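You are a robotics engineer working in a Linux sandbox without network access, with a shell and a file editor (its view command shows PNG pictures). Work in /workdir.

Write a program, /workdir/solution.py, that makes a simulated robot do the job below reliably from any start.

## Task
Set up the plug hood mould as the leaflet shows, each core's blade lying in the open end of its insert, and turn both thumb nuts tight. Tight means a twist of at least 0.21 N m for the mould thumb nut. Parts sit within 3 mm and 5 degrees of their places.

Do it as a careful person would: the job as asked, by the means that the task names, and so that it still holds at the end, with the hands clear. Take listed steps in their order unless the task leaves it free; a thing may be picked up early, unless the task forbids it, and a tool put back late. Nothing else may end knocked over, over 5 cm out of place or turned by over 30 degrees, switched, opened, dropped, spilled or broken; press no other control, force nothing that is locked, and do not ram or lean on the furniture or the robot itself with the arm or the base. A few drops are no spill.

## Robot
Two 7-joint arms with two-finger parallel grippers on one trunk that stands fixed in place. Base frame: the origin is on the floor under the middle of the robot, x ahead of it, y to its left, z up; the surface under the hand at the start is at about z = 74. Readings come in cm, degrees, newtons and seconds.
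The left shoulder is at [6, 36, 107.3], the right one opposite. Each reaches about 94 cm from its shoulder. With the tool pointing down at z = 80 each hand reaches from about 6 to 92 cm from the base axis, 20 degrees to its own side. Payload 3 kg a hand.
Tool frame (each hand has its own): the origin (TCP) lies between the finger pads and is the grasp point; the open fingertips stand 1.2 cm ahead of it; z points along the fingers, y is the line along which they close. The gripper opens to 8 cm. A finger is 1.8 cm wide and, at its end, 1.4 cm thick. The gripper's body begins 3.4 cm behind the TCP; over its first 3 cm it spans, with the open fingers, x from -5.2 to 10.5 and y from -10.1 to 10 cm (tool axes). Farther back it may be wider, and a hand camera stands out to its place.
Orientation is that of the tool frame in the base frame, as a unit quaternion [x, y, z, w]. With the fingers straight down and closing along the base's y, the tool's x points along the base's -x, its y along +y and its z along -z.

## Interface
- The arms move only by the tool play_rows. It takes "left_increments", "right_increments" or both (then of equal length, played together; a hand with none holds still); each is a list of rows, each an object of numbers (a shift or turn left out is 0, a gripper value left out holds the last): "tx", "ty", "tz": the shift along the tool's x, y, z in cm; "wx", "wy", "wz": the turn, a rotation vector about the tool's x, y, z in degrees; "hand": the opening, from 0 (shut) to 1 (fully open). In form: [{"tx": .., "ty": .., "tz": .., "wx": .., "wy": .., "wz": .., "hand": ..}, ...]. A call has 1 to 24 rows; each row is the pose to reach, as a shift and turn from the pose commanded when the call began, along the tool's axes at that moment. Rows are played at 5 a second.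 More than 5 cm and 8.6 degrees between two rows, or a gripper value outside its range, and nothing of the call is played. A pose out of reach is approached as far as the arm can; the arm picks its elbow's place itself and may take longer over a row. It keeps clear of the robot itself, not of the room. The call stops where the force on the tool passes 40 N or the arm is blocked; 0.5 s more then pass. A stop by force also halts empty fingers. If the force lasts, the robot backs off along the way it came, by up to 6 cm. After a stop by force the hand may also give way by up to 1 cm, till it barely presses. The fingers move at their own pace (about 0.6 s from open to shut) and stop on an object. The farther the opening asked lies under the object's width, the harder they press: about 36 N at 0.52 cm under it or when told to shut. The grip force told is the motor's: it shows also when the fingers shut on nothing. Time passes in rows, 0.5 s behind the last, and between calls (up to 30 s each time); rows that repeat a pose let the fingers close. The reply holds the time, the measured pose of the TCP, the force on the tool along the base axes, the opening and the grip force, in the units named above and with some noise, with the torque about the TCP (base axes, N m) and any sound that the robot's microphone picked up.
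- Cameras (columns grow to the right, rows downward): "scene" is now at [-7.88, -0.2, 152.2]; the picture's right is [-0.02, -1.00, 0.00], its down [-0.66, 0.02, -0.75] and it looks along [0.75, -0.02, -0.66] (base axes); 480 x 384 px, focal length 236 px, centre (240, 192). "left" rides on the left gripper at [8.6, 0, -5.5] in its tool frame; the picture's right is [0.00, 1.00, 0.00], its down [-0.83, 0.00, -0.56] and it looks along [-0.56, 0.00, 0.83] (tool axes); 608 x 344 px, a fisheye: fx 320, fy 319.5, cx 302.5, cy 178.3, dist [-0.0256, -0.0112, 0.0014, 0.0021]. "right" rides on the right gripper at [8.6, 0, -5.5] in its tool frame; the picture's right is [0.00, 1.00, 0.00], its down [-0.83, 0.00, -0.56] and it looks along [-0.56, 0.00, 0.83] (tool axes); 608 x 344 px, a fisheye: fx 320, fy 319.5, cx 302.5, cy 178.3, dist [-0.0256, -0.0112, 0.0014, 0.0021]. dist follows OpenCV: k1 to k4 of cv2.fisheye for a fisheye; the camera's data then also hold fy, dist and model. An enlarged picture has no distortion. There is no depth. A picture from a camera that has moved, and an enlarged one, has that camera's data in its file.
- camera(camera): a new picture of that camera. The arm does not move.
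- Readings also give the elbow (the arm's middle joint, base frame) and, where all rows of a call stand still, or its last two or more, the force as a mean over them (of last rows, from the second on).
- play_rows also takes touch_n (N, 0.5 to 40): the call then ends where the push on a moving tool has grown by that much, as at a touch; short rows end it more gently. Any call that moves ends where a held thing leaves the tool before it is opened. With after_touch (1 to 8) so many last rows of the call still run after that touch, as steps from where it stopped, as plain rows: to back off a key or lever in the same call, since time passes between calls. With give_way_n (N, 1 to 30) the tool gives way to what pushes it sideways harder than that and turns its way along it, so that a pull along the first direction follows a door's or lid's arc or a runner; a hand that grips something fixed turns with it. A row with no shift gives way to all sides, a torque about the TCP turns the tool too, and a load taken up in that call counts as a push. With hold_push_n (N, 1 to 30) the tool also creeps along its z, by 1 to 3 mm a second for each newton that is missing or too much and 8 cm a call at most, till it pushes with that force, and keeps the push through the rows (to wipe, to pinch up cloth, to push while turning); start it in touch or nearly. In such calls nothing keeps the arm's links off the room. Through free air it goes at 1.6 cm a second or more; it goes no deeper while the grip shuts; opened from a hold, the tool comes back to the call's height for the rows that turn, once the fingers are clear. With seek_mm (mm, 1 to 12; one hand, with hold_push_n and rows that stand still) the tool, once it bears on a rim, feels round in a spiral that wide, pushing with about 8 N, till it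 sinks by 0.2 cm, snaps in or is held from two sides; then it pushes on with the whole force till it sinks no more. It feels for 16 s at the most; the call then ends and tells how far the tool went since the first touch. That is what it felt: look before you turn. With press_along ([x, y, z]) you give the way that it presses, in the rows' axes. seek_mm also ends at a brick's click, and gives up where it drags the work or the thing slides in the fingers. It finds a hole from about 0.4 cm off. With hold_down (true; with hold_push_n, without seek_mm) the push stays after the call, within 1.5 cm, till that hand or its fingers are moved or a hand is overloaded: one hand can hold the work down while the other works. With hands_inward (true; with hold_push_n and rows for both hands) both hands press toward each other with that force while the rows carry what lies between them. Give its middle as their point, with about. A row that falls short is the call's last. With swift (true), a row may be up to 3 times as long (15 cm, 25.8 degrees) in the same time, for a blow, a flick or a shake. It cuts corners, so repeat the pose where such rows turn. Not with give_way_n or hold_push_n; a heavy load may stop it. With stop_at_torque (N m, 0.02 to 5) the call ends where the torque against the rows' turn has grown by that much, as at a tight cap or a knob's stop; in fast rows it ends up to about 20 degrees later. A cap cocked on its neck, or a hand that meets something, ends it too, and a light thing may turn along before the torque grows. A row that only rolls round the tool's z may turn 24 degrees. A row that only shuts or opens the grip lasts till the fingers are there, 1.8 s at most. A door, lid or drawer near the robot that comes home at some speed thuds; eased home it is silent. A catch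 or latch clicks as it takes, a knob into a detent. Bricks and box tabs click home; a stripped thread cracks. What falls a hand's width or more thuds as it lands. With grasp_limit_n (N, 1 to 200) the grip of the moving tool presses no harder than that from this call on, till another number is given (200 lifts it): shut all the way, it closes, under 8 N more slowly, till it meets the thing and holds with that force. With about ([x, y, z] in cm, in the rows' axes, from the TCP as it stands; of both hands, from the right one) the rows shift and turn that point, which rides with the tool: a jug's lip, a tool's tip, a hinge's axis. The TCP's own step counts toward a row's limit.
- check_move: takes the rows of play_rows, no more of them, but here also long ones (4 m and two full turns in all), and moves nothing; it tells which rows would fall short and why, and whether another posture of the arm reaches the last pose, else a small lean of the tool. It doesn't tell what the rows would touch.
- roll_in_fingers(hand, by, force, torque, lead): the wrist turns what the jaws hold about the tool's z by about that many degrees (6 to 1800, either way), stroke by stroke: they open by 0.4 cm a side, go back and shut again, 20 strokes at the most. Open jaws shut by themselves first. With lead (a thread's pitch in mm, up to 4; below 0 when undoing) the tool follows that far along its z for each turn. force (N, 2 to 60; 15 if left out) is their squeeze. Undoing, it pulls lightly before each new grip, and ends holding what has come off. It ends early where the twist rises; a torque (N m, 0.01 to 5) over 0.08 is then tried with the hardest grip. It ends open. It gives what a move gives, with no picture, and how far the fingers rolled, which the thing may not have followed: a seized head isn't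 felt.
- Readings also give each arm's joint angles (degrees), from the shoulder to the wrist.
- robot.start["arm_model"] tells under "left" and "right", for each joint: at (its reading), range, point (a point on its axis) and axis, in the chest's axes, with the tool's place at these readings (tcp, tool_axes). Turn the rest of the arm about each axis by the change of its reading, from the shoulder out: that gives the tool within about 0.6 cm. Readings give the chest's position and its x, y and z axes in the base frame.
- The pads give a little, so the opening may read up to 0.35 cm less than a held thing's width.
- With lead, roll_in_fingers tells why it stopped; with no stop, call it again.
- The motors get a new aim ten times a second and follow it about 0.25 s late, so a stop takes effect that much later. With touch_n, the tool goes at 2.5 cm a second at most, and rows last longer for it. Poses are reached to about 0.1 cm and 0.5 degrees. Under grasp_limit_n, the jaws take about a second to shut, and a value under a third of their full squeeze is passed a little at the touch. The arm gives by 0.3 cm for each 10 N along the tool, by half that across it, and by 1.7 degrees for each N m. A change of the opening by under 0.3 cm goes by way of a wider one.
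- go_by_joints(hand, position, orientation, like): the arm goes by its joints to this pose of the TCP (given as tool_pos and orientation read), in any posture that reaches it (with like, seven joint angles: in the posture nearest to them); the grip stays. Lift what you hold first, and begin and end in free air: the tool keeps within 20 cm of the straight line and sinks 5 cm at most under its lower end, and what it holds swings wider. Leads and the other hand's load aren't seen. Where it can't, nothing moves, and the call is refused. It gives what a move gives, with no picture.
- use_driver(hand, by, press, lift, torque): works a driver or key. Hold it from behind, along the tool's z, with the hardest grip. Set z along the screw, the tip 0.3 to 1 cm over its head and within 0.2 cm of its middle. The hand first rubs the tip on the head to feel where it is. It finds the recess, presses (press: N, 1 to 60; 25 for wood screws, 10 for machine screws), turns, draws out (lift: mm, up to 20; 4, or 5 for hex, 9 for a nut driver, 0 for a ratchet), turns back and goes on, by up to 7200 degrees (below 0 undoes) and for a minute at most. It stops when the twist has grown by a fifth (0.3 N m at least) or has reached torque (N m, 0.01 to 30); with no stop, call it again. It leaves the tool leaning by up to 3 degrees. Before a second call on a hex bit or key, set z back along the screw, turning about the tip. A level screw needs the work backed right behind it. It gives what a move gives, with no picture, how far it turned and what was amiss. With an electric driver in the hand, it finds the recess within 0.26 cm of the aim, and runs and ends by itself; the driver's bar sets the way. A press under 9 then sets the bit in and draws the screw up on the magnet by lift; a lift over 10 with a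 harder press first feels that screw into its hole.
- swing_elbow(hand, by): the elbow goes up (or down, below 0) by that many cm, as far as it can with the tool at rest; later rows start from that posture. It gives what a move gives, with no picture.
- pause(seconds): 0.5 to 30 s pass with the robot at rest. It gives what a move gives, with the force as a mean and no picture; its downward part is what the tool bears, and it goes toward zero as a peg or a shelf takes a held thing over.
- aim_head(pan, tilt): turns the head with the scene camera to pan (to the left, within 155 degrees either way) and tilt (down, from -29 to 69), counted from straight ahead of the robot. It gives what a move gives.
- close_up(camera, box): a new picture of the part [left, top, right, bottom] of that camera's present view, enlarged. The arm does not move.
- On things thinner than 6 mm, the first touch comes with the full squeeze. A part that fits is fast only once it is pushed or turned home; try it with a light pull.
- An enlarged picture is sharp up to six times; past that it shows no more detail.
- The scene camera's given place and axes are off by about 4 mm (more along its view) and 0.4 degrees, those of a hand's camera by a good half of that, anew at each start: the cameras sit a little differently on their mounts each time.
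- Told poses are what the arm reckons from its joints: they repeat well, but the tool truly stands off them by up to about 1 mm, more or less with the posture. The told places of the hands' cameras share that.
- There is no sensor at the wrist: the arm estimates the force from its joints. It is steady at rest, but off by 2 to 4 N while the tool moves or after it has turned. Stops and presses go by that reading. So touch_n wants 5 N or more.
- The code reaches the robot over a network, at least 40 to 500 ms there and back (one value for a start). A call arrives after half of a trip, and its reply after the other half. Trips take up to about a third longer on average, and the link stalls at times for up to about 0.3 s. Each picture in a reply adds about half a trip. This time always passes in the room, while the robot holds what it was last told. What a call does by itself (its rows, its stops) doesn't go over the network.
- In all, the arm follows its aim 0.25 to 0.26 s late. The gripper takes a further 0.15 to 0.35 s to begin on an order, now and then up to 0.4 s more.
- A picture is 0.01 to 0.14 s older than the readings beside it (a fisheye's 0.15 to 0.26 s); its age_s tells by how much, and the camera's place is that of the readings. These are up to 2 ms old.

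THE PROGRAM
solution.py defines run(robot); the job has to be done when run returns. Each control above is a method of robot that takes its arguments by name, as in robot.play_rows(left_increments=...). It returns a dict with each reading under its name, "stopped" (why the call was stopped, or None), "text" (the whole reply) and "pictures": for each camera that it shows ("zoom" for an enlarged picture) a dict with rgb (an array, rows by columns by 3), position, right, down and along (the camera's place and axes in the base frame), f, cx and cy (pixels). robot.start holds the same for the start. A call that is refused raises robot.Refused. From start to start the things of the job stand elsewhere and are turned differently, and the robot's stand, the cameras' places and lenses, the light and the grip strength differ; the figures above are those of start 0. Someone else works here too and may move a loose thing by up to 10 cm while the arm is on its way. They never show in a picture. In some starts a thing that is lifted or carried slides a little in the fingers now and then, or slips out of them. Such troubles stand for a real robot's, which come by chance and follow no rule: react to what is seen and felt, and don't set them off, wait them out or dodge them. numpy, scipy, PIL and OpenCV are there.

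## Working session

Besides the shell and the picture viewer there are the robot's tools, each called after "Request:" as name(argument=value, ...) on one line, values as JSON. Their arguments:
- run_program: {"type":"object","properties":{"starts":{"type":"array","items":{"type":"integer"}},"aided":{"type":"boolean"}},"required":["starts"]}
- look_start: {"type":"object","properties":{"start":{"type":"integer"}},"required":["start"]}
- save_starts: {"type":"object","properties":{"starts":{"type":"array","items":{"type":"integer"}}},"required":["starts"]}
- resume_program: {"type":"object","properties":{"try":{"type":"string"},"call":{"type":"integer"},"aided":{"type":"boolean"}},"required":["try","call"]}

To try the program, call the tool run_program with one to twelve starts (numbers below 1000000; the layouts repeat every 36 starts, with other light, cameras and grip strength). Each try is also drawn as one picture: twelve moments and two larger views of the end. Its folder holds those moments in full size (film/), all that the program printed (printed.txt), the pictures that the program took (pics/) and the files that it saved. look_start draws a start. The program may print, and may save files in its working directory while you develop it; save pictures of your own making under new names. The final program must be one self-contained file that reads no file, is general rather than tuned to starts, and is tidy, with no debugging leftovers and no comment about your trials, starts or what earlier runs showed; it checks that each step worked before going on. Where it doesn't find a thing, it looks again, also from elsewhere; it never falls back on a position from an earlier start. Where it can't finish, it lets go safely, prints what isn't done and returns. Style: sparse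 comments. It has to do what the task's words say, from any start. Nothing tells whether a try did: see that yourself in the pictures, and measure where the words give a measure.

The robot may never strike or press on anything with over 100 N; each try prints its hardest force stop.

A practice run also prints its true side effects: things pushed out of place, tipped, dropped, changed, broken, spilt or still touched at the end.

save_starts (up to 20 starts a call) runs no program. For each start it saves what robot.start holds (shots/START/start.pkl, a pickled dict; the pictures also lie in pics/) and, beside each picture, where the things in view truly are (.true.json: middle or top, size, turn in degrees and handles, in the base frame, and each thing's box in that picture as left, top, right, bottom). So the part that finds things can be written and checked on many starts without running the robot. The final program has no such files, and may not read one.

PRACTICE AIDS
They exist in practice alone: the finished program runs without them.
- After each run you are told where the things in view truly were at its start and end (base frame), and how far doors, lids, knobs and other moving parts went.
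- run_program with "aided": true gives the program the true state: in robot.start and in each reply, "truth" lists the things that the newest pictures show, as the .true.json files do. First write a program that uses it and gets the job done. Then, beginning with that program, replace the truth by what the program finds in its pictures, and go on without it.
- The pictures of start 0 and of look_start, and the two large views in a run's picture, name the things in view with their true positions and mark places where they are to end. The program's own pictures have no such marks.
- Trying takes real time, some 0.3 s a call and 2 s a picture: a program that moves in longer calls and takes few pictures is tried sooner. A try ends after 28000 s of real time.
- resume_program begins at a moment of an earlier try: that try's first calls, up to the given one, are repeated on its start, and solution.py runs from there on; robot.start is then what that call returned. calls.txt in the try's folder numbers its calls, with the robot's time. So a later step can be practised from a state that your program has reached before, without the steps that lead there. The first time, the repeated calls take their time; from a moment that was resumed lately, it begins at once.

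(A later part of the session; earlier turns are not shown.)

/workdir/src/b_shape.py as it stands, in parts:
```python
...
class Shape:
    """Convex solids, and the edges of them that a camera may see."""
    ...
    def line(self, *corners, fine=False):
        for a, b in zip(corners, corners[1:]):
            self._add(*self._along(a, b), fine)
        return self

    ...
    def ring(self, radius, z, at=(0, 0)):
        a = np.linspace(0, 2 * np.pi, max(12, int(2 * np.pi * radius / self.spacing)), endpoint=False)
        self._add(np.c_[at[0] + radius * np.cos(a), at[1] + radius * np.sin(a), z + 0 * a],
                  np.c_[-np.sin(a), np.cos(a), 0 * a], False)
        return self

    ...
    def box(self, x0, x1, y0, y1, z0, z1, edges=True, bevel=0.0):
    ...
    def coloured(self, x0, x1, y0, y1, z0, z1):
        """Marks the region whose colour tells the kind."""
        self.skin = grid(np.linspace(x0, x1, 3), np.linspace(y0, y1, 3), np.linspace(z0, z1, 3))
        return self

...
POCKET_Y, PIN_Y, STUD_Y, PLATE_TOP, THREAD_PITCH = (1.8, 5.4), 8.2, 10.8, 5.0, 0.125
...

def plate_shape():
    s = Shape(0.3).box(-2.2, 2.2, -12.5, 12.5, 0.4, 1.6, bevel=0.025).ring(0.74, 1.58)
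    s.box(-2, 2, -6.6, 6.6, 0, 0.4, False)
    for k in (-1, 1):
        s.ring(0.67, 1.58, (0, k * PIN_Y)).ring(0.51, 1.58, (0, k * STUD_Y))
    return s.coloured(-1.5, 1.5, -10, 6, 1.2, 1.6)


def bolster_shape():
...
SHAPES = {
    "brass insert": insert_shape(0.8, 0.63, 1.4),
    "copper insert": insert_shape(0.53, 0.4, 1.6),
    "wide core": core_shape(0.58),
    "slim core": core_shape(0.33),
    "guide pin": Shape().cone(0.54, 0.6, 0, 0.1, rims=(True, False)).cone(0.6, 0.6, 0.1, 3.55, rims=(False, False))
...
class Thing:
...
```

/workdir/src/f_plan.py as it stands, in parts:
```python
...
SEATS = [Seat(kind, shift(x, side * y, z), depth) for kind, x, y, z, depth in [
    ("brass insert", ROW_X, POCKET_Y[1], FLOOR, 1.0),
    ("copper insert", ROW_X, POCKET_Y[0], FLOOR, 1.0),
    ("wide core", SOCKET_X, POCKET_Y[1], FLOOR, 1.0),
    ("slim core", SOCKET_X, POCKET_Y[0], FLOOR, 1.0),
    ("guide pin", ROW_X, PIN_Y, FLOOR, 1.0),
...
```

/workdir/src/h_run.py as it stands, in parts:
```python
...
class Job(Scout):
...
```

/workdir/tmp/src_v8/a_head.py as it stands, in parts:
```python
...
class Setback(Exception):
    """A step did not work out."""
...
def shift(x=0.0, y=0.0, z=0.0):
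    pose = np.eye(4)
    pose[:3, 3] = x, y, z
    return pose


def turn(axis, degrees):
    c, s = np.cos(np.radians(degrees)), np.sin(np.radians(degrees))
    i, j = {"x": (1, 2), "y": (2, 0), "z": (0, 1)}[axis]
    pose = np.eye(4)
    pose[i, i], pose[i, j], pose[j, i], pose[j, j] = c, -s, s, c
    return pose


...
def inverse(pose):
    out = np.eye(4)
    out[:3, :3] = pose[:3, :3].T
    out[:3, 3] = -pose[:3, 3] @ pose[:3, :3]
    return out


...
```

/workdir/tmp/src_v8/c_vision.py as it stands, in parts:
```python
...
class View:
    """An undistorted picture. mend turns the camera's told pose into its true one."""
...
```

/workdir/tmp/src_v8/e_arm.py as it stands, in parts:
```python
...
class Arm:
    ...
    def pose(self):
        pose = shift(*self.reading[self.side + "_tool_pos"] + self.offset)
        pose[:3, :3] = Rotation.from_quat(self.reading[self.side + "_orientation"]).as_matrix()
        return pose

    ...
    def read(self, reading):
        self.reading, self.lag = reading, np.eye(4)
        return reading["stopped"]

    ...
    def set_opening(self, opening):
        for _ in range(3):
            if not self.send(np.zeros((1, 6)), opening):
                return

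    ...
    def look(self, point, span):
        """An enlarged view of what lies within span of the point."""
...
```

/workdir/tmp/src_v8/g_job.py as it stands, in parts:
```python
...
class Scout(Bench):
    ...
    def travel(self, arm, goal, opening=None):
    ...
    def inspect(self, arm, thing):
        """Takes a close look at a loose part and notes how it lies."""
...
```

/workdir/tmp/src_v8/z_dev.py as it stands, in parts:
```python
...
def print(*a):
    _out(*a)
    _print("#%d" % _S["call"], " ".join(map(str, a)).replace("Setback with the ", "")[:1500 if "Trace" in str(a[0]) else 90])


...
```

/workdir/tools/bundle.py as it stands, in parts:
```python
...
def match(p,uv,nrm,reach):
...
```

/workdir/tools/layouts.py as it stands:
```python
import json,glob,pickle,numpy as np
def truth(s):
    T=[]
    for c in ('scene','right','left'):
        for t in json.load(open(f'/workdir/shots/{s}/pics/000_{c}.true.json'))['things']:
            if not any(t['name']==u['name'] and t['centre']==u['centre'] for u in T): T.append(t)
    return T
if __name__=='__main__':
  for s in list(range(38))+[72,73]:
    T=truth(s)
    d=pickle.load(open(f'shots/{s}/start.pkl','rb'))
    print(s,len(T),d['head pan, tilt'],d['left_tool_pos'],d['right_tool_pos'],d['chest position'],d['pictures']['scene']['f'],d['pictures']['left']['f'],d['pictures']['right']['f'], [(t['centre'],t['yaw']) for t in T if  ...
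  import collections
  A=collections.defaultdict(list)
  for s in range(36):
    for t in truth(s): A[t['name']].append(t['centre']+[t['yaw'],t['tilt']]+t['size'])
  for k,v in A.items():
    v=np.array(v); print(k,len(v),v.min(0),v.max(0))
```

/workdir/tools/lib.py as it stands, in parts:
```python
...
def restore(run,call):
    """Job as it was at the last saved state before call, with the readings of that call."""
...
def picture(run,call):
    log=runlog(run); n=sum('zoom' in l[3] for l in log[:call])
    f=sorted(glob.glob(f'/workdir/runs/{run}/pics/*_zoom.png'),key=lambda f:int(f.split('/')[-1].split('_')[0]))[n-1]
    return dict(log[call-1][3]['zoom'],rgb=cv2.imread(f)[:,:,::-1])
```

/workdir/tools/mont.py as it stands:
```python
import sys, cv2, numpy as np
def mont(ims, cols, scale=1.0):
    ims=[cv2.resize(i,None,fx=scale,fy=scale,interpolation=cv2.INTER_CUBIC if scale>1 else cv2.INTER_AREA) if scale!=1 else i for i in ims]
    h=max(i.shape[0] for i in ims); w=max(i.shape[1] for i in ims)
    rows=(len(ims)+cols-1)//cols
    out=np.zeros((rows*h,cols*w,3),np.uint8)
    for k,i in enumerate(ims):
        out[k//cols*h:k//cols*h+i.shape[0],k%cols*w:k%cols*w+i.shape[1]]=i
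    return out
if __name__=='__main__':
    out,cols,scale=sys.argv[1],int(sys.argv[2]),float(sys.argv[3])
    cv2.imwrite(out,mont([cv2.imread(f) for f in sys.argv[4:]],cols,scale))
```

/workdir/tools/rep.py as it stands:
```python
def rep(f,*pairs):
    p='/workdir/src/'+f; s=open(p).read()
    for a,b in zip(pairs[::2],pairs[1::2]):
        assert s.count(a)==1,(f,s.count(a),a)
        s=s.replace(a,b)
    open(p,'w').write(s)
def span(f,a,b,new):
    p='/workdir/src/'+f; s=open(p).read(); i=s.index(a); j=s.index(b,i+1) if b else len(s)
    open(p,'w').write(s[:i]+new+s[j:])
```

```bash
cd /workdir; head -60 runs/028_start231/trace.txt | cut -c1-250 | grep -v " look \["
```

```text
#234 ===== top plate@0.0 
#234 plan top plate[71.44 -1.21 74.81] h-0 t0 s0.92 e0.0 top plate@0.0 -> Move(left c10.86 w0.2 hc0.0 open0.2/0.2 pick y180 l0 end y180 l0 PUSH sl0 at[-0.07 14.57  1.17]) (1.5s) 
   .235 play l n20  t484 [61.9, 22.79, 88.09] F [0.2, 0.1, 0.5] w 4.99 0.0 q [3, 20, 10, 122, -6, 38, -114] 
   .236 play l n10  t487 [71.44, 13.33, 81.49] F [0.6, -0.5, 0.2] w 4.99 0.1 q [4, 46, 18, 92, -17, 45, -151] 
#237 inspect left top plate[71.44 -1.21 74.81] h-0 t0 s0.92 e0.0 {-0.06 -0.11 0.01 h-0 T0} -> top plate[71.51 -1.15 74.91] h-0 t0 s0.67 e48.4 {0.01 -0.05 0.11 h-0 T0} (0.8s) 
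#237 plan top plate[71.51 -1.15 74.91] h-0 t0 s0.67 e48.4 {0.01 -0.05 0.11 h-0 T0} top plate@0.0 -> Move(left c10.88 w0.2 hc0.0 open0.2/0.2 pick y180 l0 end y180 l0 PUSH sl0 at[-0.09 14.57  1.06]) (1.5s) 
   .238 play l n4  t492 [71.53, 13.34, 81.47] F [0.0, -0.2, 0.5] w 0.31 0.2 q [4, 46, 18, 91, -17, 45, -151] 
   .239 play l n7 {'touch_n': 8} t494 [71.58, 13.4, 78.51] F [-0.4, 1.7, 0.2] w 0.31 0.0 q [5, 49, 17, 90, -18, 43, -151] 
   .240 play l n7 {'touch_n': 8} t496 [71.54, 13.33, 75.48] F [0.4, -0.7, 0.6] w 0.31 0.0 q [6, 53, 16, 89, -20, 41, -150] 
   .241 play l n2  t497 [71.56, 13.4, 75.48] F [0.3, -0.8, 0.4] w 0.31 0.0 q [6, 53, 16, 89, -20, 41, -150] 
   .242 play l n8 {'touch_n': 15} t499 [71.6, 9.56, 75.59] F [1.3, 1.6, -0.9] w 0.29 0.0 q [9, 55, 16, 85, -20, 43, -147] 
   .243 play l n2  t500 [71.6, 10.05, 75.58] F [0.4, -0.2, -2.2] w 0.31 0.1 q [8, 55, 16, 85, -20, 43, -148] 
   .244 play l n1  t501 [71.59, 10.04, 75.56] F [0.8, 0.0, -2.1] w 0.31 0.0 q [8, 55, 16, 85, -20, 43, -148] 
   .245 play l n9  t504 [71.58, 10.03, 81.64] F [0.1, 0.5, -1.9] w 0.31 0.0 q [7, 48, 18, 88, -18, 47, -148] 
#245 draw_near Move(left c10.88 w0.2 hc0.0 open0.2/0.2 pick y180 l0 end y180 l0 PUSH sl0 at[-0.09 14.57  1.06]) -> None (0.0s) 
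#245 ===== top plate@0.0 
#245 plan top plate[71.58 -4.48 74.91] h-0 t0 s0.00 e0.0 {0.08 0.12 0.11 h-0 T0} top plate@0.0 -> Move(right c9.68 w0.2 hc0.0 open0.2/0.2 pick y-90 l15 end y-90 l15 PUSH sl0 at[ -4.3  -10.96   1.28]) (1.2s) 
   .246 play l n20  t510 [45.51, 37.73, 99.43] F [2.6, 1.1, -3.3] w 0.31 0.0 q [-6, -20, 4, 153, 2, 48, -52] 
   .247 play l n10  t512 [36.03, 47.99, 105.97] F [4.2, 3.6, -2.2] w 0.31 0.1 q [-21, -41, 0, 158, 0, 63, -22] 
   .248 play r n20  t517 [64.28, -18.53, 84.15] F [-2.5, 6.5, -0.5] w 5.04 0.1 q [-11, 32, 26, 117, 0, 31, 93] 
   .249 play r n5  t519 [67.22, -15.55, 81.75] F [-2.1, 6.4, -1.5] w 5.04 0.0 q [-5, 39, 23, 108, 1, 32, 102] 
#250 inspect right top plate[71.58 -4.48 74.91] h-0 t0 s0.00 e0.0 {0.08 0.12 0.11 h-0 T0} -> top plate[71.54 -4.58 74.85] h0 t0 s0.82 e63.2 {0.04 0.02 0.05 h0 T0} (0.7s) 
#250 plan top plate[71.54 -4.58 74.85] h0 t0 s0.82 e63.2 {0.04 0.02 0.05 h0 T0} top plate@0.0 -> Move(right c9.70 w0.2 hc0.0 open0.2/0.2 pick y90 l0 end y90 l0 PUSH sl0 at[ -4.27 -10.92   1.14]) (1.2s) 
   .251 play r n20  t526 [67.34, -15.53, 83.56] F [-0.8, 1.5, -1.1] w 5.04 0.1 q [-18, 43, 39, 105, -32, 43, 5] 
   .252 play r n12  t529 [67.37, -15.52, 81.52] F [0.0, 1.3, -1.0] w 5.04 0.0 q [-22, 50, 45, 102, -46, 48, -45] 
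   .253 swin r n1 {'by': 20} t530 [67.36, -15.5, 81.53] F [-1.5, 2.1, -0.5] w 5.04 0.1 q [-2, 40, 21, 104, -21, 40, -58] 
#254 inspect right top plate[71.54 -4.58 74.85] h0 t0 s0.82 e63.2 {0.04 0.02 0.05 h0 T0} -> top plate[71.52 -4.64 74.82] h0 t0 s0.90 e40.3 {0.02 -0.04 0.02 h0 T0} (0.8s) 
#254 plan top plate[71.52 -4.64 74.82] h0 t0 s0.90 e40.3 {0.02 -0.04 0.02 h0 T0} top plate@0.0 -> Move(right c9.68 w0.2 hc0.0 open0.2/0.2 pick y-90 l15 end y-90 l15 PUSH sl0 at[ -4.26 -10.92   1.33]) (1.2s) 
   .255 play r n20  t538 [67.33, -15.58, 81.77] F [-2.7, 2.7, 0.5] w 5.04 0.1 q [12, 36, 6, 107, 12, 34, 39] 
   .256 play r n12  t541 [67.28, -15.61, 81.79] F [-1.3, 6.3, -0.6] w 5.04 0.1 q [18, 36, -2, 107, 27, 35, 85] 
#257 inspect right top plate[71.52 -4.64 74.82] h0 t0 s0.90 e40.3 {0.02 -0.04 0.02 h0 T0} -> top plate[71.52 -4.61 74.85] h0 t0 s0.83 e64.4 {0.02 -0.01 0.05 h0 T0} (0.7s) 
#257 plan top plate[71.52 -4.61 74.85] h0 t0 s0.83 e64.4 {0.02 -0.01 0.05 h0 T0} top plate@0.0 -> Move(right c9.68 w0.2 hc0.0 open0.2/0.2 pick y-90 l15 end y-90 l15 PUSH sl0 at[ -4.28 -10.91   1.35]) (1.2s) 
   .258 play r n4  t545 [67.29, -15.61, 81.79] F [-1.7, 6.2, -0.7] w 0.24 0.0 q [18, 36, -2, 107, 27, 35, 85] 
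   .259 play r n7 {'touch_n': 8} t547 [67.24, -15.62, 78.81] F [0.7, 0.4, 0.6] w 0.24 0.0 q [18, 40, -1, 106, 28, 33, 83] 
   .260 play r n7 {'touch_n': 8} t549 [67.32, -15.62, 75.82] F [0.1, 0.8, 0.0] w 0.24 0.0 q [17, 44, 0, 105, 29, 30, 82] 
   .261 play r n2  t550 [67.3, -15.63, 75.81] F [0.3, 1.3, 0.3] w 0.24 0.1 q [17, 44, 0, 105, 29, 30, 82] 
   .262 play r n12 {'touch_n': 15} t553 [72.99, -15.65, 75.85] F [-4.2, 1.2, -0.3] w 0.22 0.1 q [16, 51, -2, 90, 26, 38, 85] 
   .263 play r n2  t554 [72.45, -15.69, 75.88] F [1.9, -0.3, -0.7] w 0.24 0.1 q [17, 50, -2, 92, 26, 37, 84] 
   .264 play r n1  t555 [72.45, -15.69, 75.87] F [2.0, -0.3, -0.6] w 0.24 0.0 q [17, 50, -2, 92, 26, 37, 84] 
   .265 play r n9  t558 [72.49, -15.69, 81.85] F [0.0, 0.0, 0.2] w 0.24 0.1 q [17, 43, -3, 94, 25, 41, 86] 
#265 draw_near Move(right c9.68 w0.2 hc0.0 open0.2/0.2 pick y-90 l15 end y-90 l15 PUSH sl0 at[ -4.28 -10.91   1.35]) -> None (0.0s) 
#265 ===== top plate@0.0 
#265 plan top plate[74.41 -4.03 74.85] h12 t0 s0.00 e0.0 {WRONG 0.91 0.17 0.05 h-6 T0} top plate@0.0 -> Move(right c2.17 w4.4 hc0.1 open6.6/5.6 pick y102 l0 end y90 l0 SEAT sl0 at[0.  0.  1.3]) (0.2s) 
   .266 play r n20  t564 [73.67, -8.31, 81.77] F [2.3, -4.4, 0.3] w 6.58 0.0 q [11, 51, 13, 82, -6, 47, -8] 
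   .267 play r n14  t567 [74.42, -4.04, 81.73] F [0.0, -5.1, -1.0] w 6.58 0.0 q [11, 58, 22, 69, -22, 56, -67] 
#268 inspect right top plate[74.41 -4.03 74.85] h12 t0 s0.00 e0.0 {WRONG 0.91 0.17 0.05 h-6 T0} -> top plate[73.53 -4.32 74.84] h18 t0 s0.93 e45.3 {0.03 -0.12 0.04 h0 T0} (0.9s) 
#268 plan top plate[73.53 -4.32 74.84] h18 t0 s0.93 e45.3 {0.03 -0.12 0.04 h0 T0} top plate@0.0 -> Move(right c4.45 w4.4 hc0.1 open6.6/5.6 pick y108 l23 end y90 l22 SHIFT sl0 at[-0.  -0.2  1.5]) (0.7s) 
   .269 play r n9  t571 [73.57, -4.33, 81.87] F [4.1, -6.9, -1.5] w 6.58 0.1 q [22, 58, 12, 66, -36, 65, -62] 
#270 inspect right top plate[73.53 -4.32 74.84] h18 t0 s0.93 e45.3 {0.03 -0.12 0.04 h0 T0} -> top plate[73.53 -4.31 74.83] h18 t0 s0.96 e43.6 {0.03 -0.11 0.03 h0 T0} (0.9s) 
#270 plan top plate[73.53 -4.31 74.83] h18 t0 s0.96 e43.6 {0.03 -0.11 0.03 h0 T0} top plate@0.0 -> Move(right c4.44 w4.4 hc0.1 open6.6/5.6 pick y108 l22 end y90 l22 SHIFT sl0 at[-0.  -0.2  1.5]) (0.7s) 
   .271 play r n4  t575 [73.57, -4.33, 81.86] F [3.3, -7.0, -0.5] w 6.58 0.1 q [22, 58, 12, 66, -36, 65, -62] 
   .272 play r n6 {'touch_n': 8} t576 [73.57, -4.36, 78.9] F [0.0, -0.1, 2.1] w 6.58 0.0 q [23, 61, 11, 65, -36, 63, -61] 
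   .273 play r n7 {'touch_n': 8} t578 [73.54, -4.4, 75.88] F [-0.4, 2.0, -1.6] w 6.58 0.1 q [23, 65, 10, 63, -36, 62, -60] 
   .274 play r n2  t580 [73.54, -4.4, 75.9] F [-0.2, 2.3, -2.3] w 6.58 0.1 q [23, 65, 10, 63, -36, 62, -60] 
```

```bash
cd /workdir; cat > tmp/hook_drop.py <<'E'

MOST_SETBACKS = 6
_insert = Job.insert
def _insert_drop(self, move, seat):
    if not DROPS:
        self.setbacks = [(None, None)] * 0
        r = _insert(self, move, seat)
        del SEATS[len(self.done) + 1:]
        return r
    x, y, z = DROPS.pop(0)
    self.travel(move.arm, shift(x - 1.3, y, z - seat.pose[2, 3]) @ move.target @ inverse(self.load.pose))
    move.arm.set_opening(move.hold.width + 1.2)
    self.load, self.lost_at, self.setbacks, self.shifts, self.decoys = None, move.arm.pose[:3, 3], [], 0, []
    raise Setback("TEST DROP at %s" % [x, y, z])
Job.insert = _insert_drop
E
grep -n "===== top plate" runs/027_start233/trace.txt runs/027_start223/trace.txt runs/027_start224/trace.txt
```

```text
runs/027_start233/trace.txt:251:#186 ===== top plate@0.0 
runs/027_start223/trace.txt:280:#208 ===== top plate@0.0 
runs/027_start224/trace.txt:321:#245 ===== top plate@0.0 
runs/027_start224/trace.txt:344:#263 ===== top plate@0.0 
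```

```bash
cd /workdir; tools/build.sh dev runs/027_start233/state_186.pkl; cat tmp/hook_drop.py >> solution.py; echo "DROPS=[(6.3,0,5.5),(5.4,0.5,7),(4.5,0,8)]" >> solution.py
```

```text
2069 lines
```

Request:
resume_program(try="027_start233", call=186, aided=true)

```text
start 233: the program ran to its end; ended at 713 s after 113 calls; force stops 0; side effects: none; picture: runs/029_start233/film.png
truly, at the start (base frame, cm): brass cavity insert middle [58.8, 18.5, 75.0], turned -82.0 degrees; wide core pin middle [65.6, -21.2, 75.6], turned -19.0 degrees; copper cavity insert middle [66.0, 22.4, 75.0], turned -89.0 degrees; slim core pin middle [49.8, -8.1, 75.6], turned -42.0 degrees; copper cavity insert middle [46.6, 13.3, 75.0], turned -75.0 degrees; slim core pin middle [51.3, 0.1, 75.6], turned -56.0 degrees; brass cavity insert middle [65.2, 15.6, 75.0], turned -66.0 degrees; wide core pin middle [81.8, -13.1, 75.6], turned 177.0 degrees; guide pin middle [44.0, 4.6, 76.1], turned 69.0 degrees; guide pin middle [80.4, -0.5, 76.1], turned -136.0 degrees; mould top plate middle [74.9, 1.1, 74.8], turned 94.0 degrees; sprue bush middle [71.0, -25.3, 75.2], turned 12.0 degrees; mould thumb nut middle [82.4, 7.9, 74.8], turned -76.0 degrees; mould thumb nut middle [72.2, -15.0, 74.8], turned -1.0 degrees; mould bolster middle [63.0, -1.0, 77.6], turned -90.0 degrees; nylon spacer middle [60.0, -33.9, 78.3], turned -90.0 degrees
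truly, at the end (base frame, cm): brass cavity insert middle [64.3, -6.4, 76.4], turned -90.0 degrees; wide core pin middle [62.2, -6.4, 77.0], turned -90.0 degrees; copper cavity insert middle [64.3, -2.8, 76.4], turned -90.0 degrees; slim core pin middle [62.2, -2.8, 77.0], turned -90.0 degrees; copper cavity insert middle [64.3, 0.8, 76.4], turned -90.0 degrees; slim core pin middle [62.2, 0.8, 77.0], turned -90.0 degrees; brass cavity insert middle [64.3, 4.4, 76.4], turned -90.0 degrees; wide core pin middle [62.2, 4.5, 77.0], turned -90.0 degrees; guide pin middle [64.3, -9.1, 77.5], turned -7.0 degrees; guide pin middle [64.3, 7.2, 77.5], turned -61.0 degrees; mould top plate middle [64.3, -0.9, 78.2], turned 90.0 degrees; sprue bush middle [71.0, -25.3, 75.2], turned 12.0 degrees; mould thumb nut middle [82.4, 7.9, 74.8], turned -76.0 degrees; mould thumb nut middle [72.2, -15.3, 74.8], turned -1.0 degrees; nylon spacer middle [60.0, -39.5, 78.3], turned -90.0 degrees; nylon spacer middle [60.0, -33.9, 78.3], turned -90.0 degrees
#196 top plate: TEST DROP at [6.3, 0, 5.5]
#242 top plate: TEST DROP at [5.4, 0.5, 7]
#270 top plate: TEST DROP at [4.5, 0, 8]
#299 The mould is set up and both thumb nuts are tight.
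#299 END calls 299 cpu 107 real 362
```

```bash
cd /workdir; grep -E "^#[0-9]+ (plan|inspect|search|!!)|stopped" runs/029_start233/trace.txt | cut -c1-250
```

```text
#186 plan top plate[74.89  1.12 74.8 ] h4 t0 s0.83 e0.0 top plate@0.0 -> Move(right c1.63 w4.4 hc0.1 open6.6/5.6 pick y94 l0 end y90 l0 SEAT sl0 at[0.  0.  1.3]) (0.3s) 
#188 inspect right top plate[74.89  1.12 74.8 ] h4 t0 s0.83 e0.0 {-0.01 0.02 0.00 h0 T0} -> top plate[74.97  1.11 74.9 ] h4 t0 s0.89 e40.5 {0.07 0.01 0.10 h0 T0} (1.1s) 
#188 plan top plate[74.97  1.11 74.9 ] h4 t0 s0.89 e40.5 {0.07 0.01 0.10 h0 T0} top plate@0.0 -> Move(right c1.56 w4.4 hc0.1 open6.6/5.6 pick y94 l0 end y90 l0 SEAT sl0 at[0.  0.  1.3]) (0.2s) 
#206 plan top plate[69.82 -1.29 74.8 ] h0 t0 s0.87 e28.0 {0.02 0.01 0.00 h0 T0} top plate@0.0 -> Move(right c11.11 w0.2 hc0.0 open0.2/0.2 pick y0 l0 end y0 l0 PUSH sl0 at[ -0.75 -14.57   1.16]) (0.9s) 
#209 inspect right top plate[69.82 -1.29 74.8 ] h0 t0 s0.87 e28.0 {0.02 0.01 0.00 h0 T0} -> top plate[69.79 -1.32 74.84] h0 t0 s0.76 e30.8 {-0.01 -0.02 0.04 h0 T0} (0.7s) 
#209 plan top plate[69.79 -1.32 74.84] h0 t0 s0.76 e30.8 {-0.01 -0.02 0.04 h0 T0} top plate@0.0 -> Move(right c11.12 w0.2 hc0.0 open0.2/0.2 pick y0 l0 end y0 l0 PUSH sl0 at[ -0.78 -14.57   1.16]) (0.9s) 
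#217 plan top plate[69.75  2.62 74.84] h0 t0 s0.00 e0.0 {0.05 0.02 0.04 h0 T0} top plate@0.0 -> Move(left c9.69 w0.2 hc0.0 open0.2/0.2 pick y90 l15 end y90 l15 PUSH sl0 at[-4.23 10.93  1.31]) (0.8s) 
#222 inspect left top plate[69.75  2.62 74.84] h0 t0 s0.00 e0.0 {0.05 0.02 0.04 h0 T0} -> top plate[69.81  2.56 74.84] h0 t0 s0.92 e37.4 {0.11 -0.04 0.04 h0 T0} (0.7s) 
#222 plan top plate[69.81  2.56 74.84] h0 t0 s0.92 e37.4 {0.11 -0.04 0.04 h0 T0} top plate@0.0 -> Move(left c9.88 w0.2 hc0.0 open0.2/0.2 pick y90 l15 end y90 l15 PUSH sl0 at[-4.24 10.93  1.33]) (0.8s) 
#230 plan top plate[72.78  1.99 74.84] h-12 t0 s0.00 e0.0 {0.18 -0.21 0.04 h2 T0} top plate@0.0 -> Move(left c2.24 w4.4 hc0.1 open5.8/5.6 pick y-102 l0 end y-90 l0 SEAT sl0 at[0.  0.  1.3]) (0.3s) 
#234 inspect left top plate[72.78  1.99 74.84] h-12 t0 s0.00 e0.0 {0.18 -0.21 0.04 h2 T0} -> top plate[72.67  2.26 74.86] h-14 t0 s0.90 e40.8 {0.07 0.06 0.06 h0 T0} (1.0s) 
#234 plan top plate[72.67  2.26 74.86] h-14 t0 s0.90 e40.8 {0.07 0.06 0.06 h0 T0} top plate@0.0 -> Move(left c5.92 w4.4 hc1.3 open5.8/5.6 pick y-104 l0 end y-90 l0 SEAT sl0 at[0.  0.  1.7]) (0.9s) 
#251 plan top plate[73.88 -0.79 74.79] h-1 t0 s0.69 e45.2 {WRONG -0.42 0.01 -0.01 h1 T180} top plate@0.0 -> Move(right c1.86 w4.4 hc0.1 open6.6/5.6 pick y89 l0 end y90 l0 SEAT sl0 at[0.  0.  1.3]) (0.2s) 
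#254 inspect right top plate[73.88 -0.79 74.79] h-1 t0 s0.69 e45.2 {WRONG -0.42 0.01 -0.01 h1 T180} -> top plate[74.37 -1.01 74.94] h179 t180 s0.97 e32.8 {0.07 -0.21 0.14 h0 T180} (0.8s) 
#254 plan top plate[74.37 -1.01 74.94] h179 t180 s0.97 e32.8 {0.07 -0.21 0.14 h0 T180} top plate@0.0 -> Move(left c8.40 w4.4 hc0.7 open6.6/5.6 pick y89 l30 end y-90 l60 SHIFT sl0 at[-0.  -0.1  0.2]) (1.5s) 
#259 inspect left top plate[74.37 -1.01 74.94] h179 t180 s0.97 e32.8 {0.07 -0.21 0.14 h0 T180} -> top plate[74.33 -0.76 74.59] h-1 t0 s0.88 e40.3 {WRONG 0.03 0.04 -0.21 h1 T180} (0.7s) 
#259 plan top plate[74.33 -0.76 74.59] h-1 t0 s0.88 e40.3 {WRONG 0.03 0.04 -0.21 h1 T180} top plate@0.0 -> Move(left c2.02 w4.4 hc0.1 open6.6/5.6 pick y-91 l0 end y-90 l0 SEAT sl0 at[0.  0.  1.3]) (0.2s) 
#262 inspect left top plate[74.33 -0.76 74.59] h-1 t0 s0.88 e40.3 {WRONG 0.03 0.04 -0.21 h1 T180} -> top plate[74.34 -0.79 74.5 ] h-1 t0 s0.87 e39.8 {WRONG 0.04 0.01 -0.30 h1 T180} (0.8s) 
#262 plan top plate[74.34 -0.79 74.5 ] h-1 t0 s0.87 e39.8 {WRONG 0.04 0.01 -0.30 h1 T180} top plate@0.0 -> Move(left c1.74 w4.4 hc0.1 open6.6/5.6 pick y-91 l0 end y-90 l0 SEAT sl0 at[0.  0.  1.3]) (0.2s) 
#279 plan top plate[73.12 -0.99 74.8 ] h0 t0 s0.88 e63.0 {0.02 0.01 0.00 h0 T0} top plate@0.0 -> Move(right c1.80 w4.4 hc0.1 open6.6/5.6 pick y90 l0 end y90 l0 SEAT sl0 at[0.  0.  1.3]) (0.2s) 
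#282 inspect right top plate[73.12 -0.99 74.8 ] h0 t0 s0.88 e63.0 {0.02 0.01 0.00 h0 T0} -> top plate[73.18 -0.99 74.89] h0 t0 s0.90 e42.0 {0.08 0.01 0.09 h0 T0} (0.9s) 
#282 plan top plate[73.18 -0.99 74.89] h0 t0 s0.90 e42.0 {0.08 0.01 0.09 h0 T0} top plate@0.0 -> Move(right c1.22 w4.4 hc0.1 open6.6/5.6 pick y90 l0 end y90 l0 SEAT sl0 at[0.  0.  1.3]) (0.2s) 
```

```bash
cd /workdir; cat > tmp/d2.py <<'E'
import cv2,glob,numpy as np
F=[glob.glob('runs/029_start233/v%d_*look.jpg'%c)[0] for c in (254,259,282)]
I=[cv2.imread(f) for f in F]; print([i.shape for i in I])
cv2.imwrite('tmp/m.png',np.vstack([cv2.resize(i,(800,int(800*i.shape[0]/i.shape[1]))) for i in I]))
E
python3 tmp/d2.py; sed -n 1,112p src/b_shape.py
```

```text
[(608, 608, 3), (608, 608, 3), (608, 608, 3)]
# ---------------------------------------------------------------- shapes

class Shape:
    """Convex solids, and the edges of them that a camera may see."""

    def __init__(self, spacing=0.16):
        self.spacing = spacing
        self.solids, self.cones, self.sights = [], [], {}
        self.corners = self.points = self.tangents = self.skin = np.zeros((0, 3))
        self.fine = np.zeros(0, bool)

    def _add(self, points, tangents, fine):
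        self.points = np.vstack([self.points, points])
        self.tangents = np.vstack([self.tangents, tangents])
        self.fine = np.r_[self.fine, np.full(len(points), fine)]

    def _along(self, a, b):
        a, b = np.asarray(a, float), np.asarray(b, float)
        n = max(1, int(round(np.linalg.norm(b - a) / self.spacing)) - 1)
        return a + np.outer(np.arange(1, n + 1) / (n + 1), b - a), np.tile(unit(b - a), (n, 1))

    def line(self, *corners, fine=False):
        for a, b in zip(corners, corners[1:]):
            self._add(*self._along(a, b), fine)
        return self

    def frame(self, x0, x1, y0, y1, z, fine=False):
        return self.line((x0, y0, z), (x1, y0, z), (x1, y1, z), (x0, y1, z), (x0, y0, z), fine=fine)

    def ring(self, radius, z, at=(0, 0)):
        a = np.linspace(0, 2 * np.pi, max(12, int(2 * np.pi * radius / self.spacing)), endpoint=False)
        self._add(np.c_[at[0] + radius * np.cos(a), at[1] + radius * np.sin(a), z + 0 * a],
                  np.c_[-np.sin(a), np.cos(a), 0 * a], False)
        return self

    def solid(self, corners):
        corners = np.array(list(corners), float)
        planes = np.unique(ConvexHull(corners).equations.round(6), axis=0)
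        self.solids.append((planes[:, :3], -planes[:, 3], corners.min(0), corners.max(0)))
        self.corners = np.vstack([self.corners, corners])
        self.middle = (self.corners.min(0) + self.corners.max(0)) / 2
        self.radius = np.linalg.norm(self.corners - self.middle, axis=1).max()
        return self

    def box(self, x0, x1, y0, y1, z0, z1, edges=True, bevel=0.0):
        self.solid(itertools.product((x0, x1), (y0, y1), (z0, z1)))
        if edges:
            x0, y0, z0, x1, y1, z1 = x0 + bevel, y0 + bevel, z0 + bevel, x1 - bevel, y1 - bevel, z1 - bevel
            self.frame(x0, x1, y0, y1, z0).frame(x0, x1, y0, y1, z1)
            for x, y in itertools.product((x0, x1), (y0, y1)):
                self.line((x, y, z0), (x, y, z1))
        return self

    def cone(self, r0, r1, z0, z1, at=(0, 0), rims=(True, True)):
        a = np.linspace(0, 2 * np.pi, 20, endpoint=False)
        ends = (r0, z0), (r1, z1)
        self.solid(np.vstack([np.c_[at[0] + r * np.cos(a), at[1] + r * np.sin(a), z + 0 * a] for r, z in ends]))
        self.cones.append((r0, r1, z0, z1, at))
        for shown, (r, z) in zip(rims, ends):
            if shown:
                self.ring(r, z, at)
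        return self

    def coloured(self, x0, x1, y0, y1, z0, z1):
        """Marks the region whose colour tells the kind."""
        self.skin = grid(np.linspace(x0, x1, 3), np.linspace(y0, y1, 3), np.linspace(z0, z1, 3))
        return self

    def hides(self, points, eye, grow=-0.04):
        hidden = np.zeros(len(points), bool)
        for normals, offsets, _, _ in self.solids:
            rate = (eye - points) @ normals.T + 1e-12
            t = (offsets + grow - points @ normals.T) / rate
            hidden |= np.where(rate < 0, t, 0).max(1) < np.minimum(np.where(rate > 0, t, 1).min(1), 1)
        return hidden

    def gap(self, points, limit):
        """The least distance from the points, up to limit; below 0 inside."""
        for normals, offsets, low, high in self.solids:
            near = points[((points > low - limit) & (points < high + limit)).all(1)]
            if len(near):
                outside = np.linalg.norm(np.maximum(np.maximum(low - near, near - high), 0), axis=1)
                faces = (near @ normals.T - offsets).max(1)
                limit = min(limit, np.where(outside > 0, np.maximum(outside, faces), faces).min())
        return limit

    def outline(self, eye):
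        """Edge points in sight from eye (shape frame), their tangents, and which of them are fine detail."""
        points, tangents = [self.points], [self.tangents]
        for r0, r1, z0, z1, at in self.cones:
            dx, dy = eye[0] - at[0], eye[1] - at[1]
            ratio = (r0 + (r1 - r0) * (eye[2] - z0) / (z1 - z0)) / (np.hypot(dx, dy) + 1e-9)
            for side in (1, -1) if abs(ratio) < 1 else ():
                a = np.arctan2(dy, dx) + side * np.arccos(ratio)
                p, t = self._along(*[(at[0] + r * np.cos(a), at[1] + r * np.sin(a), z) for r, z in ((r0, z0), (r1, z1))])
                points.append(p)
                tangents.append(t)
        points, tangents = np.vstack(points), np.vstack(tangents)
        fine = np.r_[self.fine, np.zeros(len(points) - len(self.fine), bool)]
        keep = ~self.hides(points, eye) & (np.abs((unit(eye - points) * tangents).sum(1)) < 0.96)
        return points[keep], tangents[keep], fine[keep]

    def sketch(self, eye):
        """A thinned outline for searching, kept for like directions of view."""
        way = eye - self.middle
        key = (*np.round(6 * unit(way)).astype(int), np.linalg.norm(way) > 45)
        if key not in self.sights:
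            points, tangents, fine = self.outline(eye)
            some = np.flatnonzero(~fine)
            some = some[np.linspace(0, len(some) - 1, min(len(some), int(36 + 8 * self.radius))).astype(int)]
            self.sights[key] = points[some], tangents[some]
        return self.sights[key]
```

View /workdir/tmp/m.png

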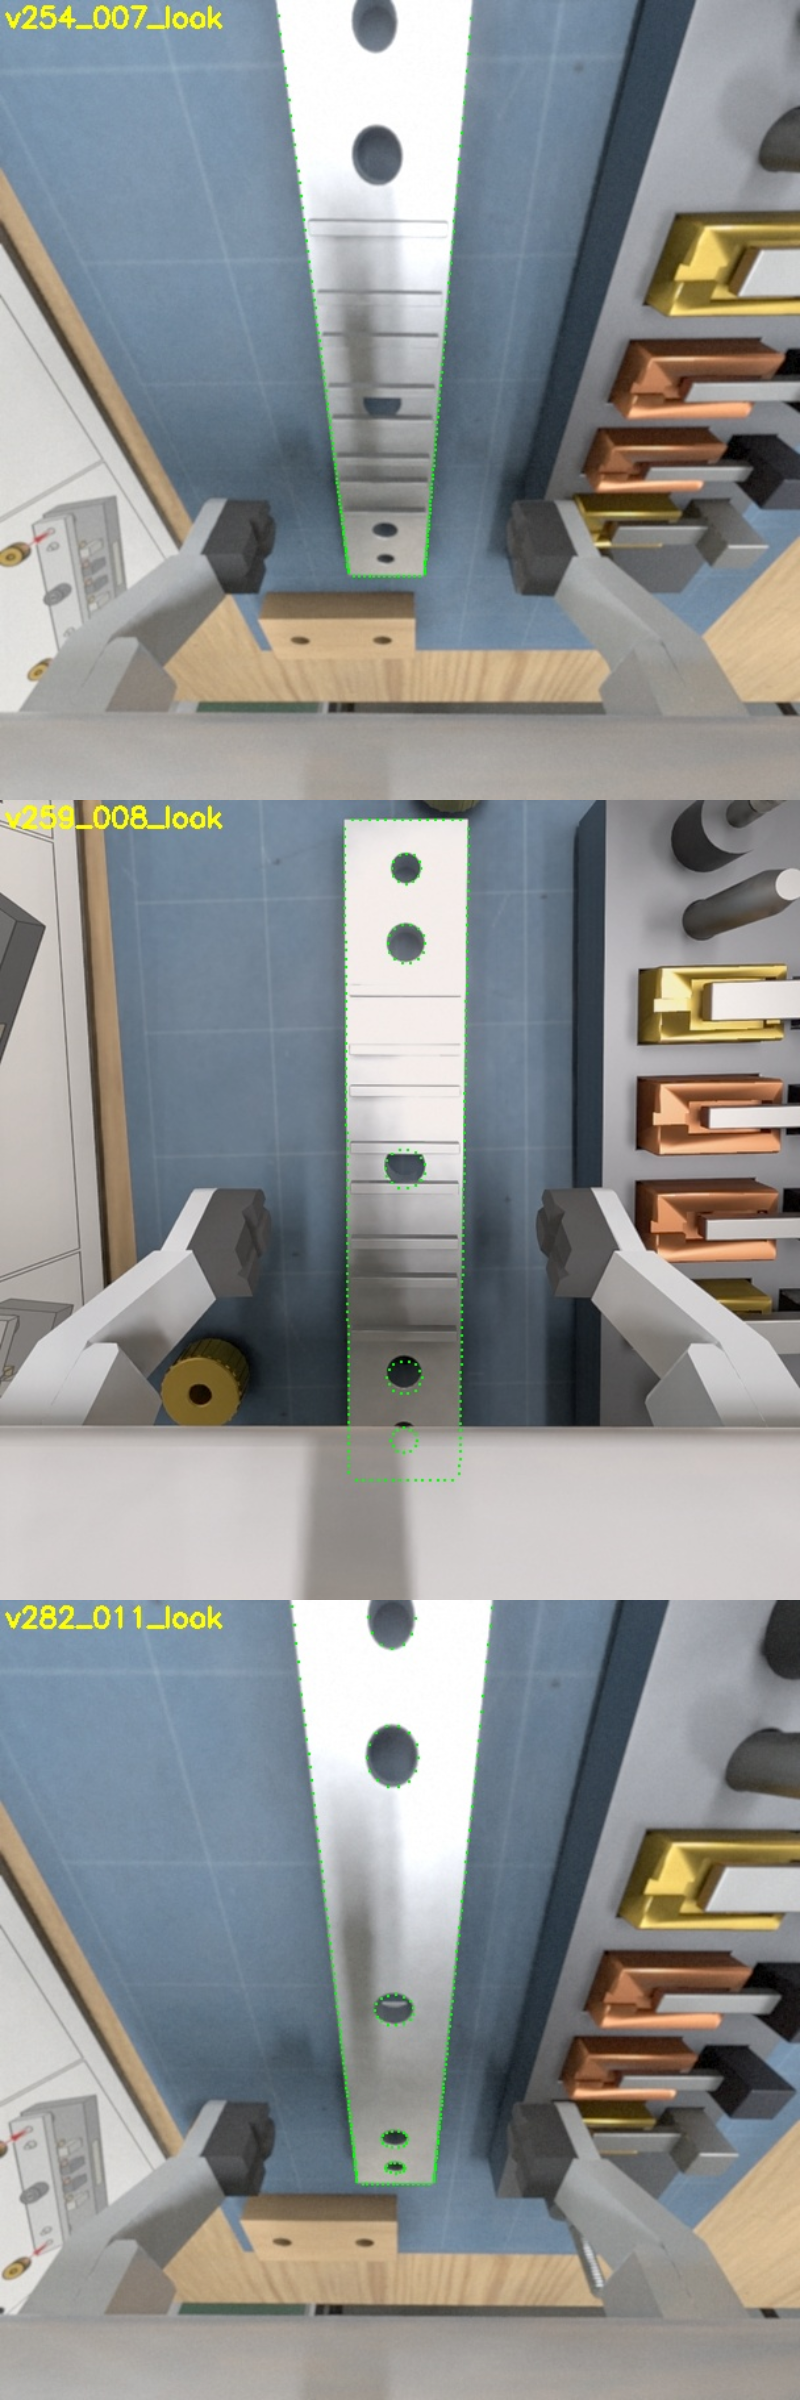

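```bash
cd /workdir; cat > /tmp/e.py <<'E'
exec(open('/workdir/tools/rep.py').read())
span('b_shape.py','def plate_shape():','    return s.coloured(-1.5, 1.5, -10','''def plate_shape():
    s = Shape(0.3).box(-2.2, 2.2, -12.5, 12.5, 0.4, 1.6, bevel=0.025).ring(0.74, 1.58)
    s.box(-2, 2, -6.6, 6.6, 0, 0.4, False)
    for k, z in itertools.product((-1, 1), (0.42, 1.58)):
        s.ring(0.67, z, (0, k * PIN_Y)).ring(0.51, z, (0, k * STUD_Y))
    for k, pocket, rib in itertools.product((-1, 1), POCKET_Y, (-1.1, 1.1)):
        s.line((-2, k * pocket + rib, 0), (2, k * pocket + rib, 0))
''')
E
python3 /tmp/e.py; export OMP_NUM_THREADS=1; (python3 tmp/insp.py 0 028,029 > tmp/o0.txt 2>&1 & python3 tmp/insp.py 1 028,029 > tmp/o1.txt 2>&1; wait); cat tmp/o0.txt tmp/o1.txt | tail -5
cat > tmp/d3.py <<'E'
exec(open('tools/lib.py').read())
import re
def note(*a,**k): pass
_c=choose
def choose(found,*a,**k):
    print('   ',[(round(t.tilt),round(t.score,2),round(t.evidence*t.score,1)) for t in [max([t for t in found if (t.tilt>90)==f] or found,key=lambda t:t.evidence*t.score) for f in (0,1)]]); return _c(found,*a,**k)
for run,off in [('029_start233',186),('028_start231',234)]+[(r[5:],0) for r in sorted(glob.glob('runs/027*'))]:
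    start,log=pickle.load(open(f'runs/{run}/log.pkl','rb'))
    for l in open(f'runs/{run}/trace.txt'):
        m=re.match(r'#(\d+) inspect (\w+) (top plate)\[(.*?)\] h(\S+) t(\S+) ',l)
        if not m: continue
        c=int(m[1]); j=restore('027'+run[3:],off or c-1); arm=j.arms[m[2]=='right']; p=picture(run,c-off)
        arm.reading=[x[2] for x in log[:c-off] if 'left_tool_pos' in x[2]][-1]
        arm.look=lambda *a: View(dict(p,position=p['position']+arm.offset),arm.mend)
        mid=np.array(m[4].split(),float); j.loose=[t for t in j.loose if t.kind!='top plate']
        thing=Thing('top plate',shift(*mid)@turn('z',float(m[5]))@turn('y',float(m[6]))@shift(*-SHAPES['top plate'].middle)); j.loose.append(thing)
        print(run,c,'T180' in l,end=''); j.inspect(arm,thing)
E
python3 tmp/d3.py | sed 's/np.float64//g'
```

```text
  File "/workdir/tmp/insp.py", line 12, in <module>
    j=restore(run,c-1); arm=j.arms[m[2]=='right']; p=picture(run,c); _S['truth']=j.log[c-1][2].get('truth')
                                                     ~~~~~~~^^^^^^^
  File "<string>", line 56, in picture
IndexError: list index out of range
029_start233 188 FalseTraceback (most recent call last):
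  File "/workdir/tmp/d3.py", line 17, in <module>
    print(run,c,'T180' in l,end=''); j.inspect(arm,thing)
                                     ~~~~~~~~~^^^^^^^^^^^
  File "/workdir/src/g_job.py", line 191, in inspect
    seen = choose(found, PARTS, view.eye, 0.45, 1)
  File "/workdir/tmp/d3.py", line 6, in choose
    print('   ',[(round(t.tilt),round(t.score,2),round(t.evidence*t.score,1)) for t in [max([t for t in found if (t.tilt>90)==f] or found,key=lambda t:t.evidence*t.score) for f in (0,1)]]); return _c(found,*a,**k)
                                                                                        ~~~^^^^^^^^^^^^^^^^^^^^^^^^^^^^^^^^^^^^^^^^^^^^^^^^^^^^^^^^^^^^^^^^^^^^^^^^^^^^^^^
ValueError: max() iterable argument is empty
```

```bash
cd /workdir; ls runs/029_start233/pics | head -20; python3 - <<'E'
import pickle
s,l=pickle.load(open('/workdir/runs/029_start233/log.pkl','rb')); print(len(l),sum('zoom' in x[3] for x in l))
E
ls runs/029_start233/pics/*zoom.png | wc -l
```

```text
222_zoom.json
222_zoom.png
224_zoom.json
224_zoom.png
238_zoom.json
238_zoom.png
239_zoom.json
239_zoom.png
240_zoom.json
240_zoom.png
241_zoom.json
241_zoom.png
242_zoom.json
242_zoom.png
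243_zoom.json
243_zoom.png
247_zoom.json
247_zoom.png
261_zoom.json
261_zoom.png
113 28
29
```

```bash
cd /workdir; sed -i "s/split('_')\[0\]))\[n-1\]/split('_')[0]))[n-1-sum('zoom' in l[3] for l in log)]/" tools/lib.py; OMP_NUM_THREADS=1 python3 tmp/d3.py | sed 's/np.float64//g'
```

```text
029_start233 188 False    [(0, (0.88), (35.8)), (180, (0.39), (5.9))]
029_start233 209 False    [(0, (0.76), (23.3)), (0, (0.76), (23.3))]
029_start233 222 False    [(0, (0.92), (34.5)), (180, (0.5), (10.8))]
029_start233 234 False    [(0, (0.9), (36.5)), (180, (0.44), (8.5))]
029_start233 254 True    [(0, (0.79), (27.8)), (180, (0.7), (28.7))]
029_start233 259 True    [(0, (0.88), (35.5)), (180, (0.77), (36.6))]
029_start233 262 True    [(0, (0.86), (33.7)), (180, (0.74), (32.6))]
029_start233 282 False    [(0, (0.9), (37.8)), (180, (0.44), (8.7))]
028_start231 237 False    [(0, (0.67), (32.5)), (180, (0.47), (14.6))]
028_start231 250 False    [(0, (0.82), (52.0)), (180, (0.48), (16.8))]
028_start231 254 False    [(0, (0.9), (36.5)), (180, (0.42), (6.3))]
028_start231 257 False    [(0, (0.83), (53.7)), (180, (0.48), (16.2))]
028_start231 268 False    [(0, (0.93), (41.9)), (0, (0.93), (41.9))]
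028_start231 270 False    [(0, (0.96), (41.8)), (180, (0.62), (21.0))]
028_start231 284 False    [(0, (0.89), (38.9)), (180, (0.56), (16.7))]
027_start216 204 False    [(0, (0.9), (38.1)), (180, (0.49), (11.6))]
027_start223 210 False    [(0, (0.93), (40.2)), (180, (0.43), (8.2))]
027_start224 251 False    [(0, (0.88), (34.4)), (180, (0.48), (10.5))]
027_start224 265 False    [(0, (0.9), (37.7)), (180, (0.56), (16.9))]
027_start225 230 False    [(0, (0.88), (36.6)), (180, (0.5), (12.7))]
027_start225 250 False    [(0, (0.88), (36.2)), (180, (0.5), (12.7))]
027_start225 276 False    [(0, (0.84), (32.2)), (180, (0.54), (15.4))]
027_start226 400 False    [(0, (0.94), (42.4)), (180, (0.54), (15.2))]
027_start227 327 False    [(0, (0.79), (27.7)), (0, (0.79), (27.7))]
027_start228 249 False    [(0, (0.92), (39.6)), (180, (0.54), (14.8))]
027_start229 236 False    [(0, (0.93), (41.9)), (180, (0.46), (9.6))]
027_start230 206 False    [(0, (0.94), (40.4)), (180, (0.63), (22.2))]
027_start230 225 False    [(0, (0.94), (40.3)), (180, (0.63), (22.2))]
027_start231 218 False    [(0, (0.94), (43.2)), (180, (0.56), (17.1))]
027_start232 259 False    [(0, (0.92), (39.0)), (180, (0.58), (17.4))]
027_start232 273 False    [(0, (0.9), (37.3)), (180, (0.55), (15.9))]
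027_start233 188 False    [(0, (0.88), (35.5)), (180, (0.39), (6.1))]
```

```bash
cd /workdir; sed -e "s/^for run,off in .*/for run,off in [('029_start233',186),('027_start230',0),('027_start232',0)]:/" tmp/d3.py > tmp/d4.py; cp src/b_shape.py /tmp/b.py
for v in "(-1.2, -1, 1, 1.2)" "(-1.2, -0.9, 0.9, 1.2)" "(-1.2, 1.2)" "(-1.0, 1.0)"; do echo $v; sed "s/POCKET_Y, (-1.1, 1.1))/POCKET_Y, $v)/" /tmp/b.py > src/b_shape.py; OMP_NUM_THREADS=1 python3 tmp/d4.py | sed 's/np.float64//g' | grep -E "True|027"; done; cp /tmp/b.py src/b_shape.py
```

```text
(-1.2, -1, 1, 1.2)
029_start233 254 True    [(0, (0.79), (27.8)), (180, (0.6), (26.3))]
029_start233 259 True    [(0, (0.88), (35.5)), (180, (0.68), (36.0))]
029_start233 262 True    [(0, (0.86), (33.7)), (180, (0.66), (33.5))]
027_start230 206 False    [(0, (0.94), (40.4)), (180, (0.47), (13.4))]
027_start230 225 False    [(0, (0.94), (40.3)), (180, (0.48), (14.1))]
027_start232 259 False    [(0, (0.92), (39.0)), (180, (0.44), (10.8))]
027_start232 273 False    [(0, (0.9), (37.3)), (180, (0.42), (9.6))]
(-1.2, -0.9, 0.9, 1.2)
029_start233 254 True    [(0, (0.79), (27.8)), (180, (0.64), (31.5))]
029_start233 259 True    [(0, (0.88), (35.5)), (180, (0.83), (59.0))]
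029_start233 262 True    [(0, (0.86), (33.7)), (180, (0.69), (36.9))]
027_start230 206 False    [(0, (0.94), (40.4)), (180, (0.47), (13.7))]
027_start230 225 False    [(0, (0.94), (40.3)), (180, (0.48), (14.0))]
027_start232 259 False    [(0, (0.92), (39.0)), (180, (0.44), (10.9))]
027_start232 273 False    [(0, (0.9), (37.3)), (180, (0.42), (9.6))]
(-1.2, 1.2)
029_start233 254 True    [(0, (0.79), (27.8)), (180, (0.74), (33.0))]
029_start233 259 True    [(0, (0.88), (35.5)), (180, (0.87), (48.4))]
029_start233 262 True    [(0, (0.86), (33.7)), (180, (0.74), (33.7))]
027_start230 206 False    [(0, (0.94), (40.4)), (180, (0.63), (22.4))]
027_start230 225 False    [(0, (0.94), (40.3)), (180, (0.64), (23.1))]
027_start232 259 False    [(0, (0.92), (39.0)), (180, (0.57), (16.8))]
027_start232 273 False    [(0, (0.9), (37.3)), (180, (0.54), (15.5))]
(-1.0, 1.0)
029_start233 254 True    [(0, (0.79), (27.8)), (180, (0.71), (29.9))]
029_start233 259 True    [(0, (0.88), (35.5)), (180, (0.73), (32.1))]
029_start233 262 True    [(0, (0.86), (33.7)), (180, (0.78), (36.8))]
027_start230 206 False    [(0, (0.94), (40.4)), (180, (0.63), (21.5))]
027_start230 225 False    [(0, (0.94), (40.3)), (180, (0.63), (21.8))]
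027_start232 259 False    [(0, (0.92), (39.0)), (180, (0.57), (17.3))]
027_start232 273 False    [(0, (0.9), (37.3)), (180, (0.54), (15.3))]
```

```bash
cd /workdir; sed -i "s/POCKET_Y, (-1.1, 1.1))/POCKET_Y, (-1.2, -0.9, 0.9, 1.2))/" src/b_shape.py; tools/build.sh dev runs/027_start233/state_186.pkl; cat tmp/hook_drop.py >> solution.py; echo "DROPS=[(5.4,0.5,7)]" >> solution.py
```

```text
2071 lines
```

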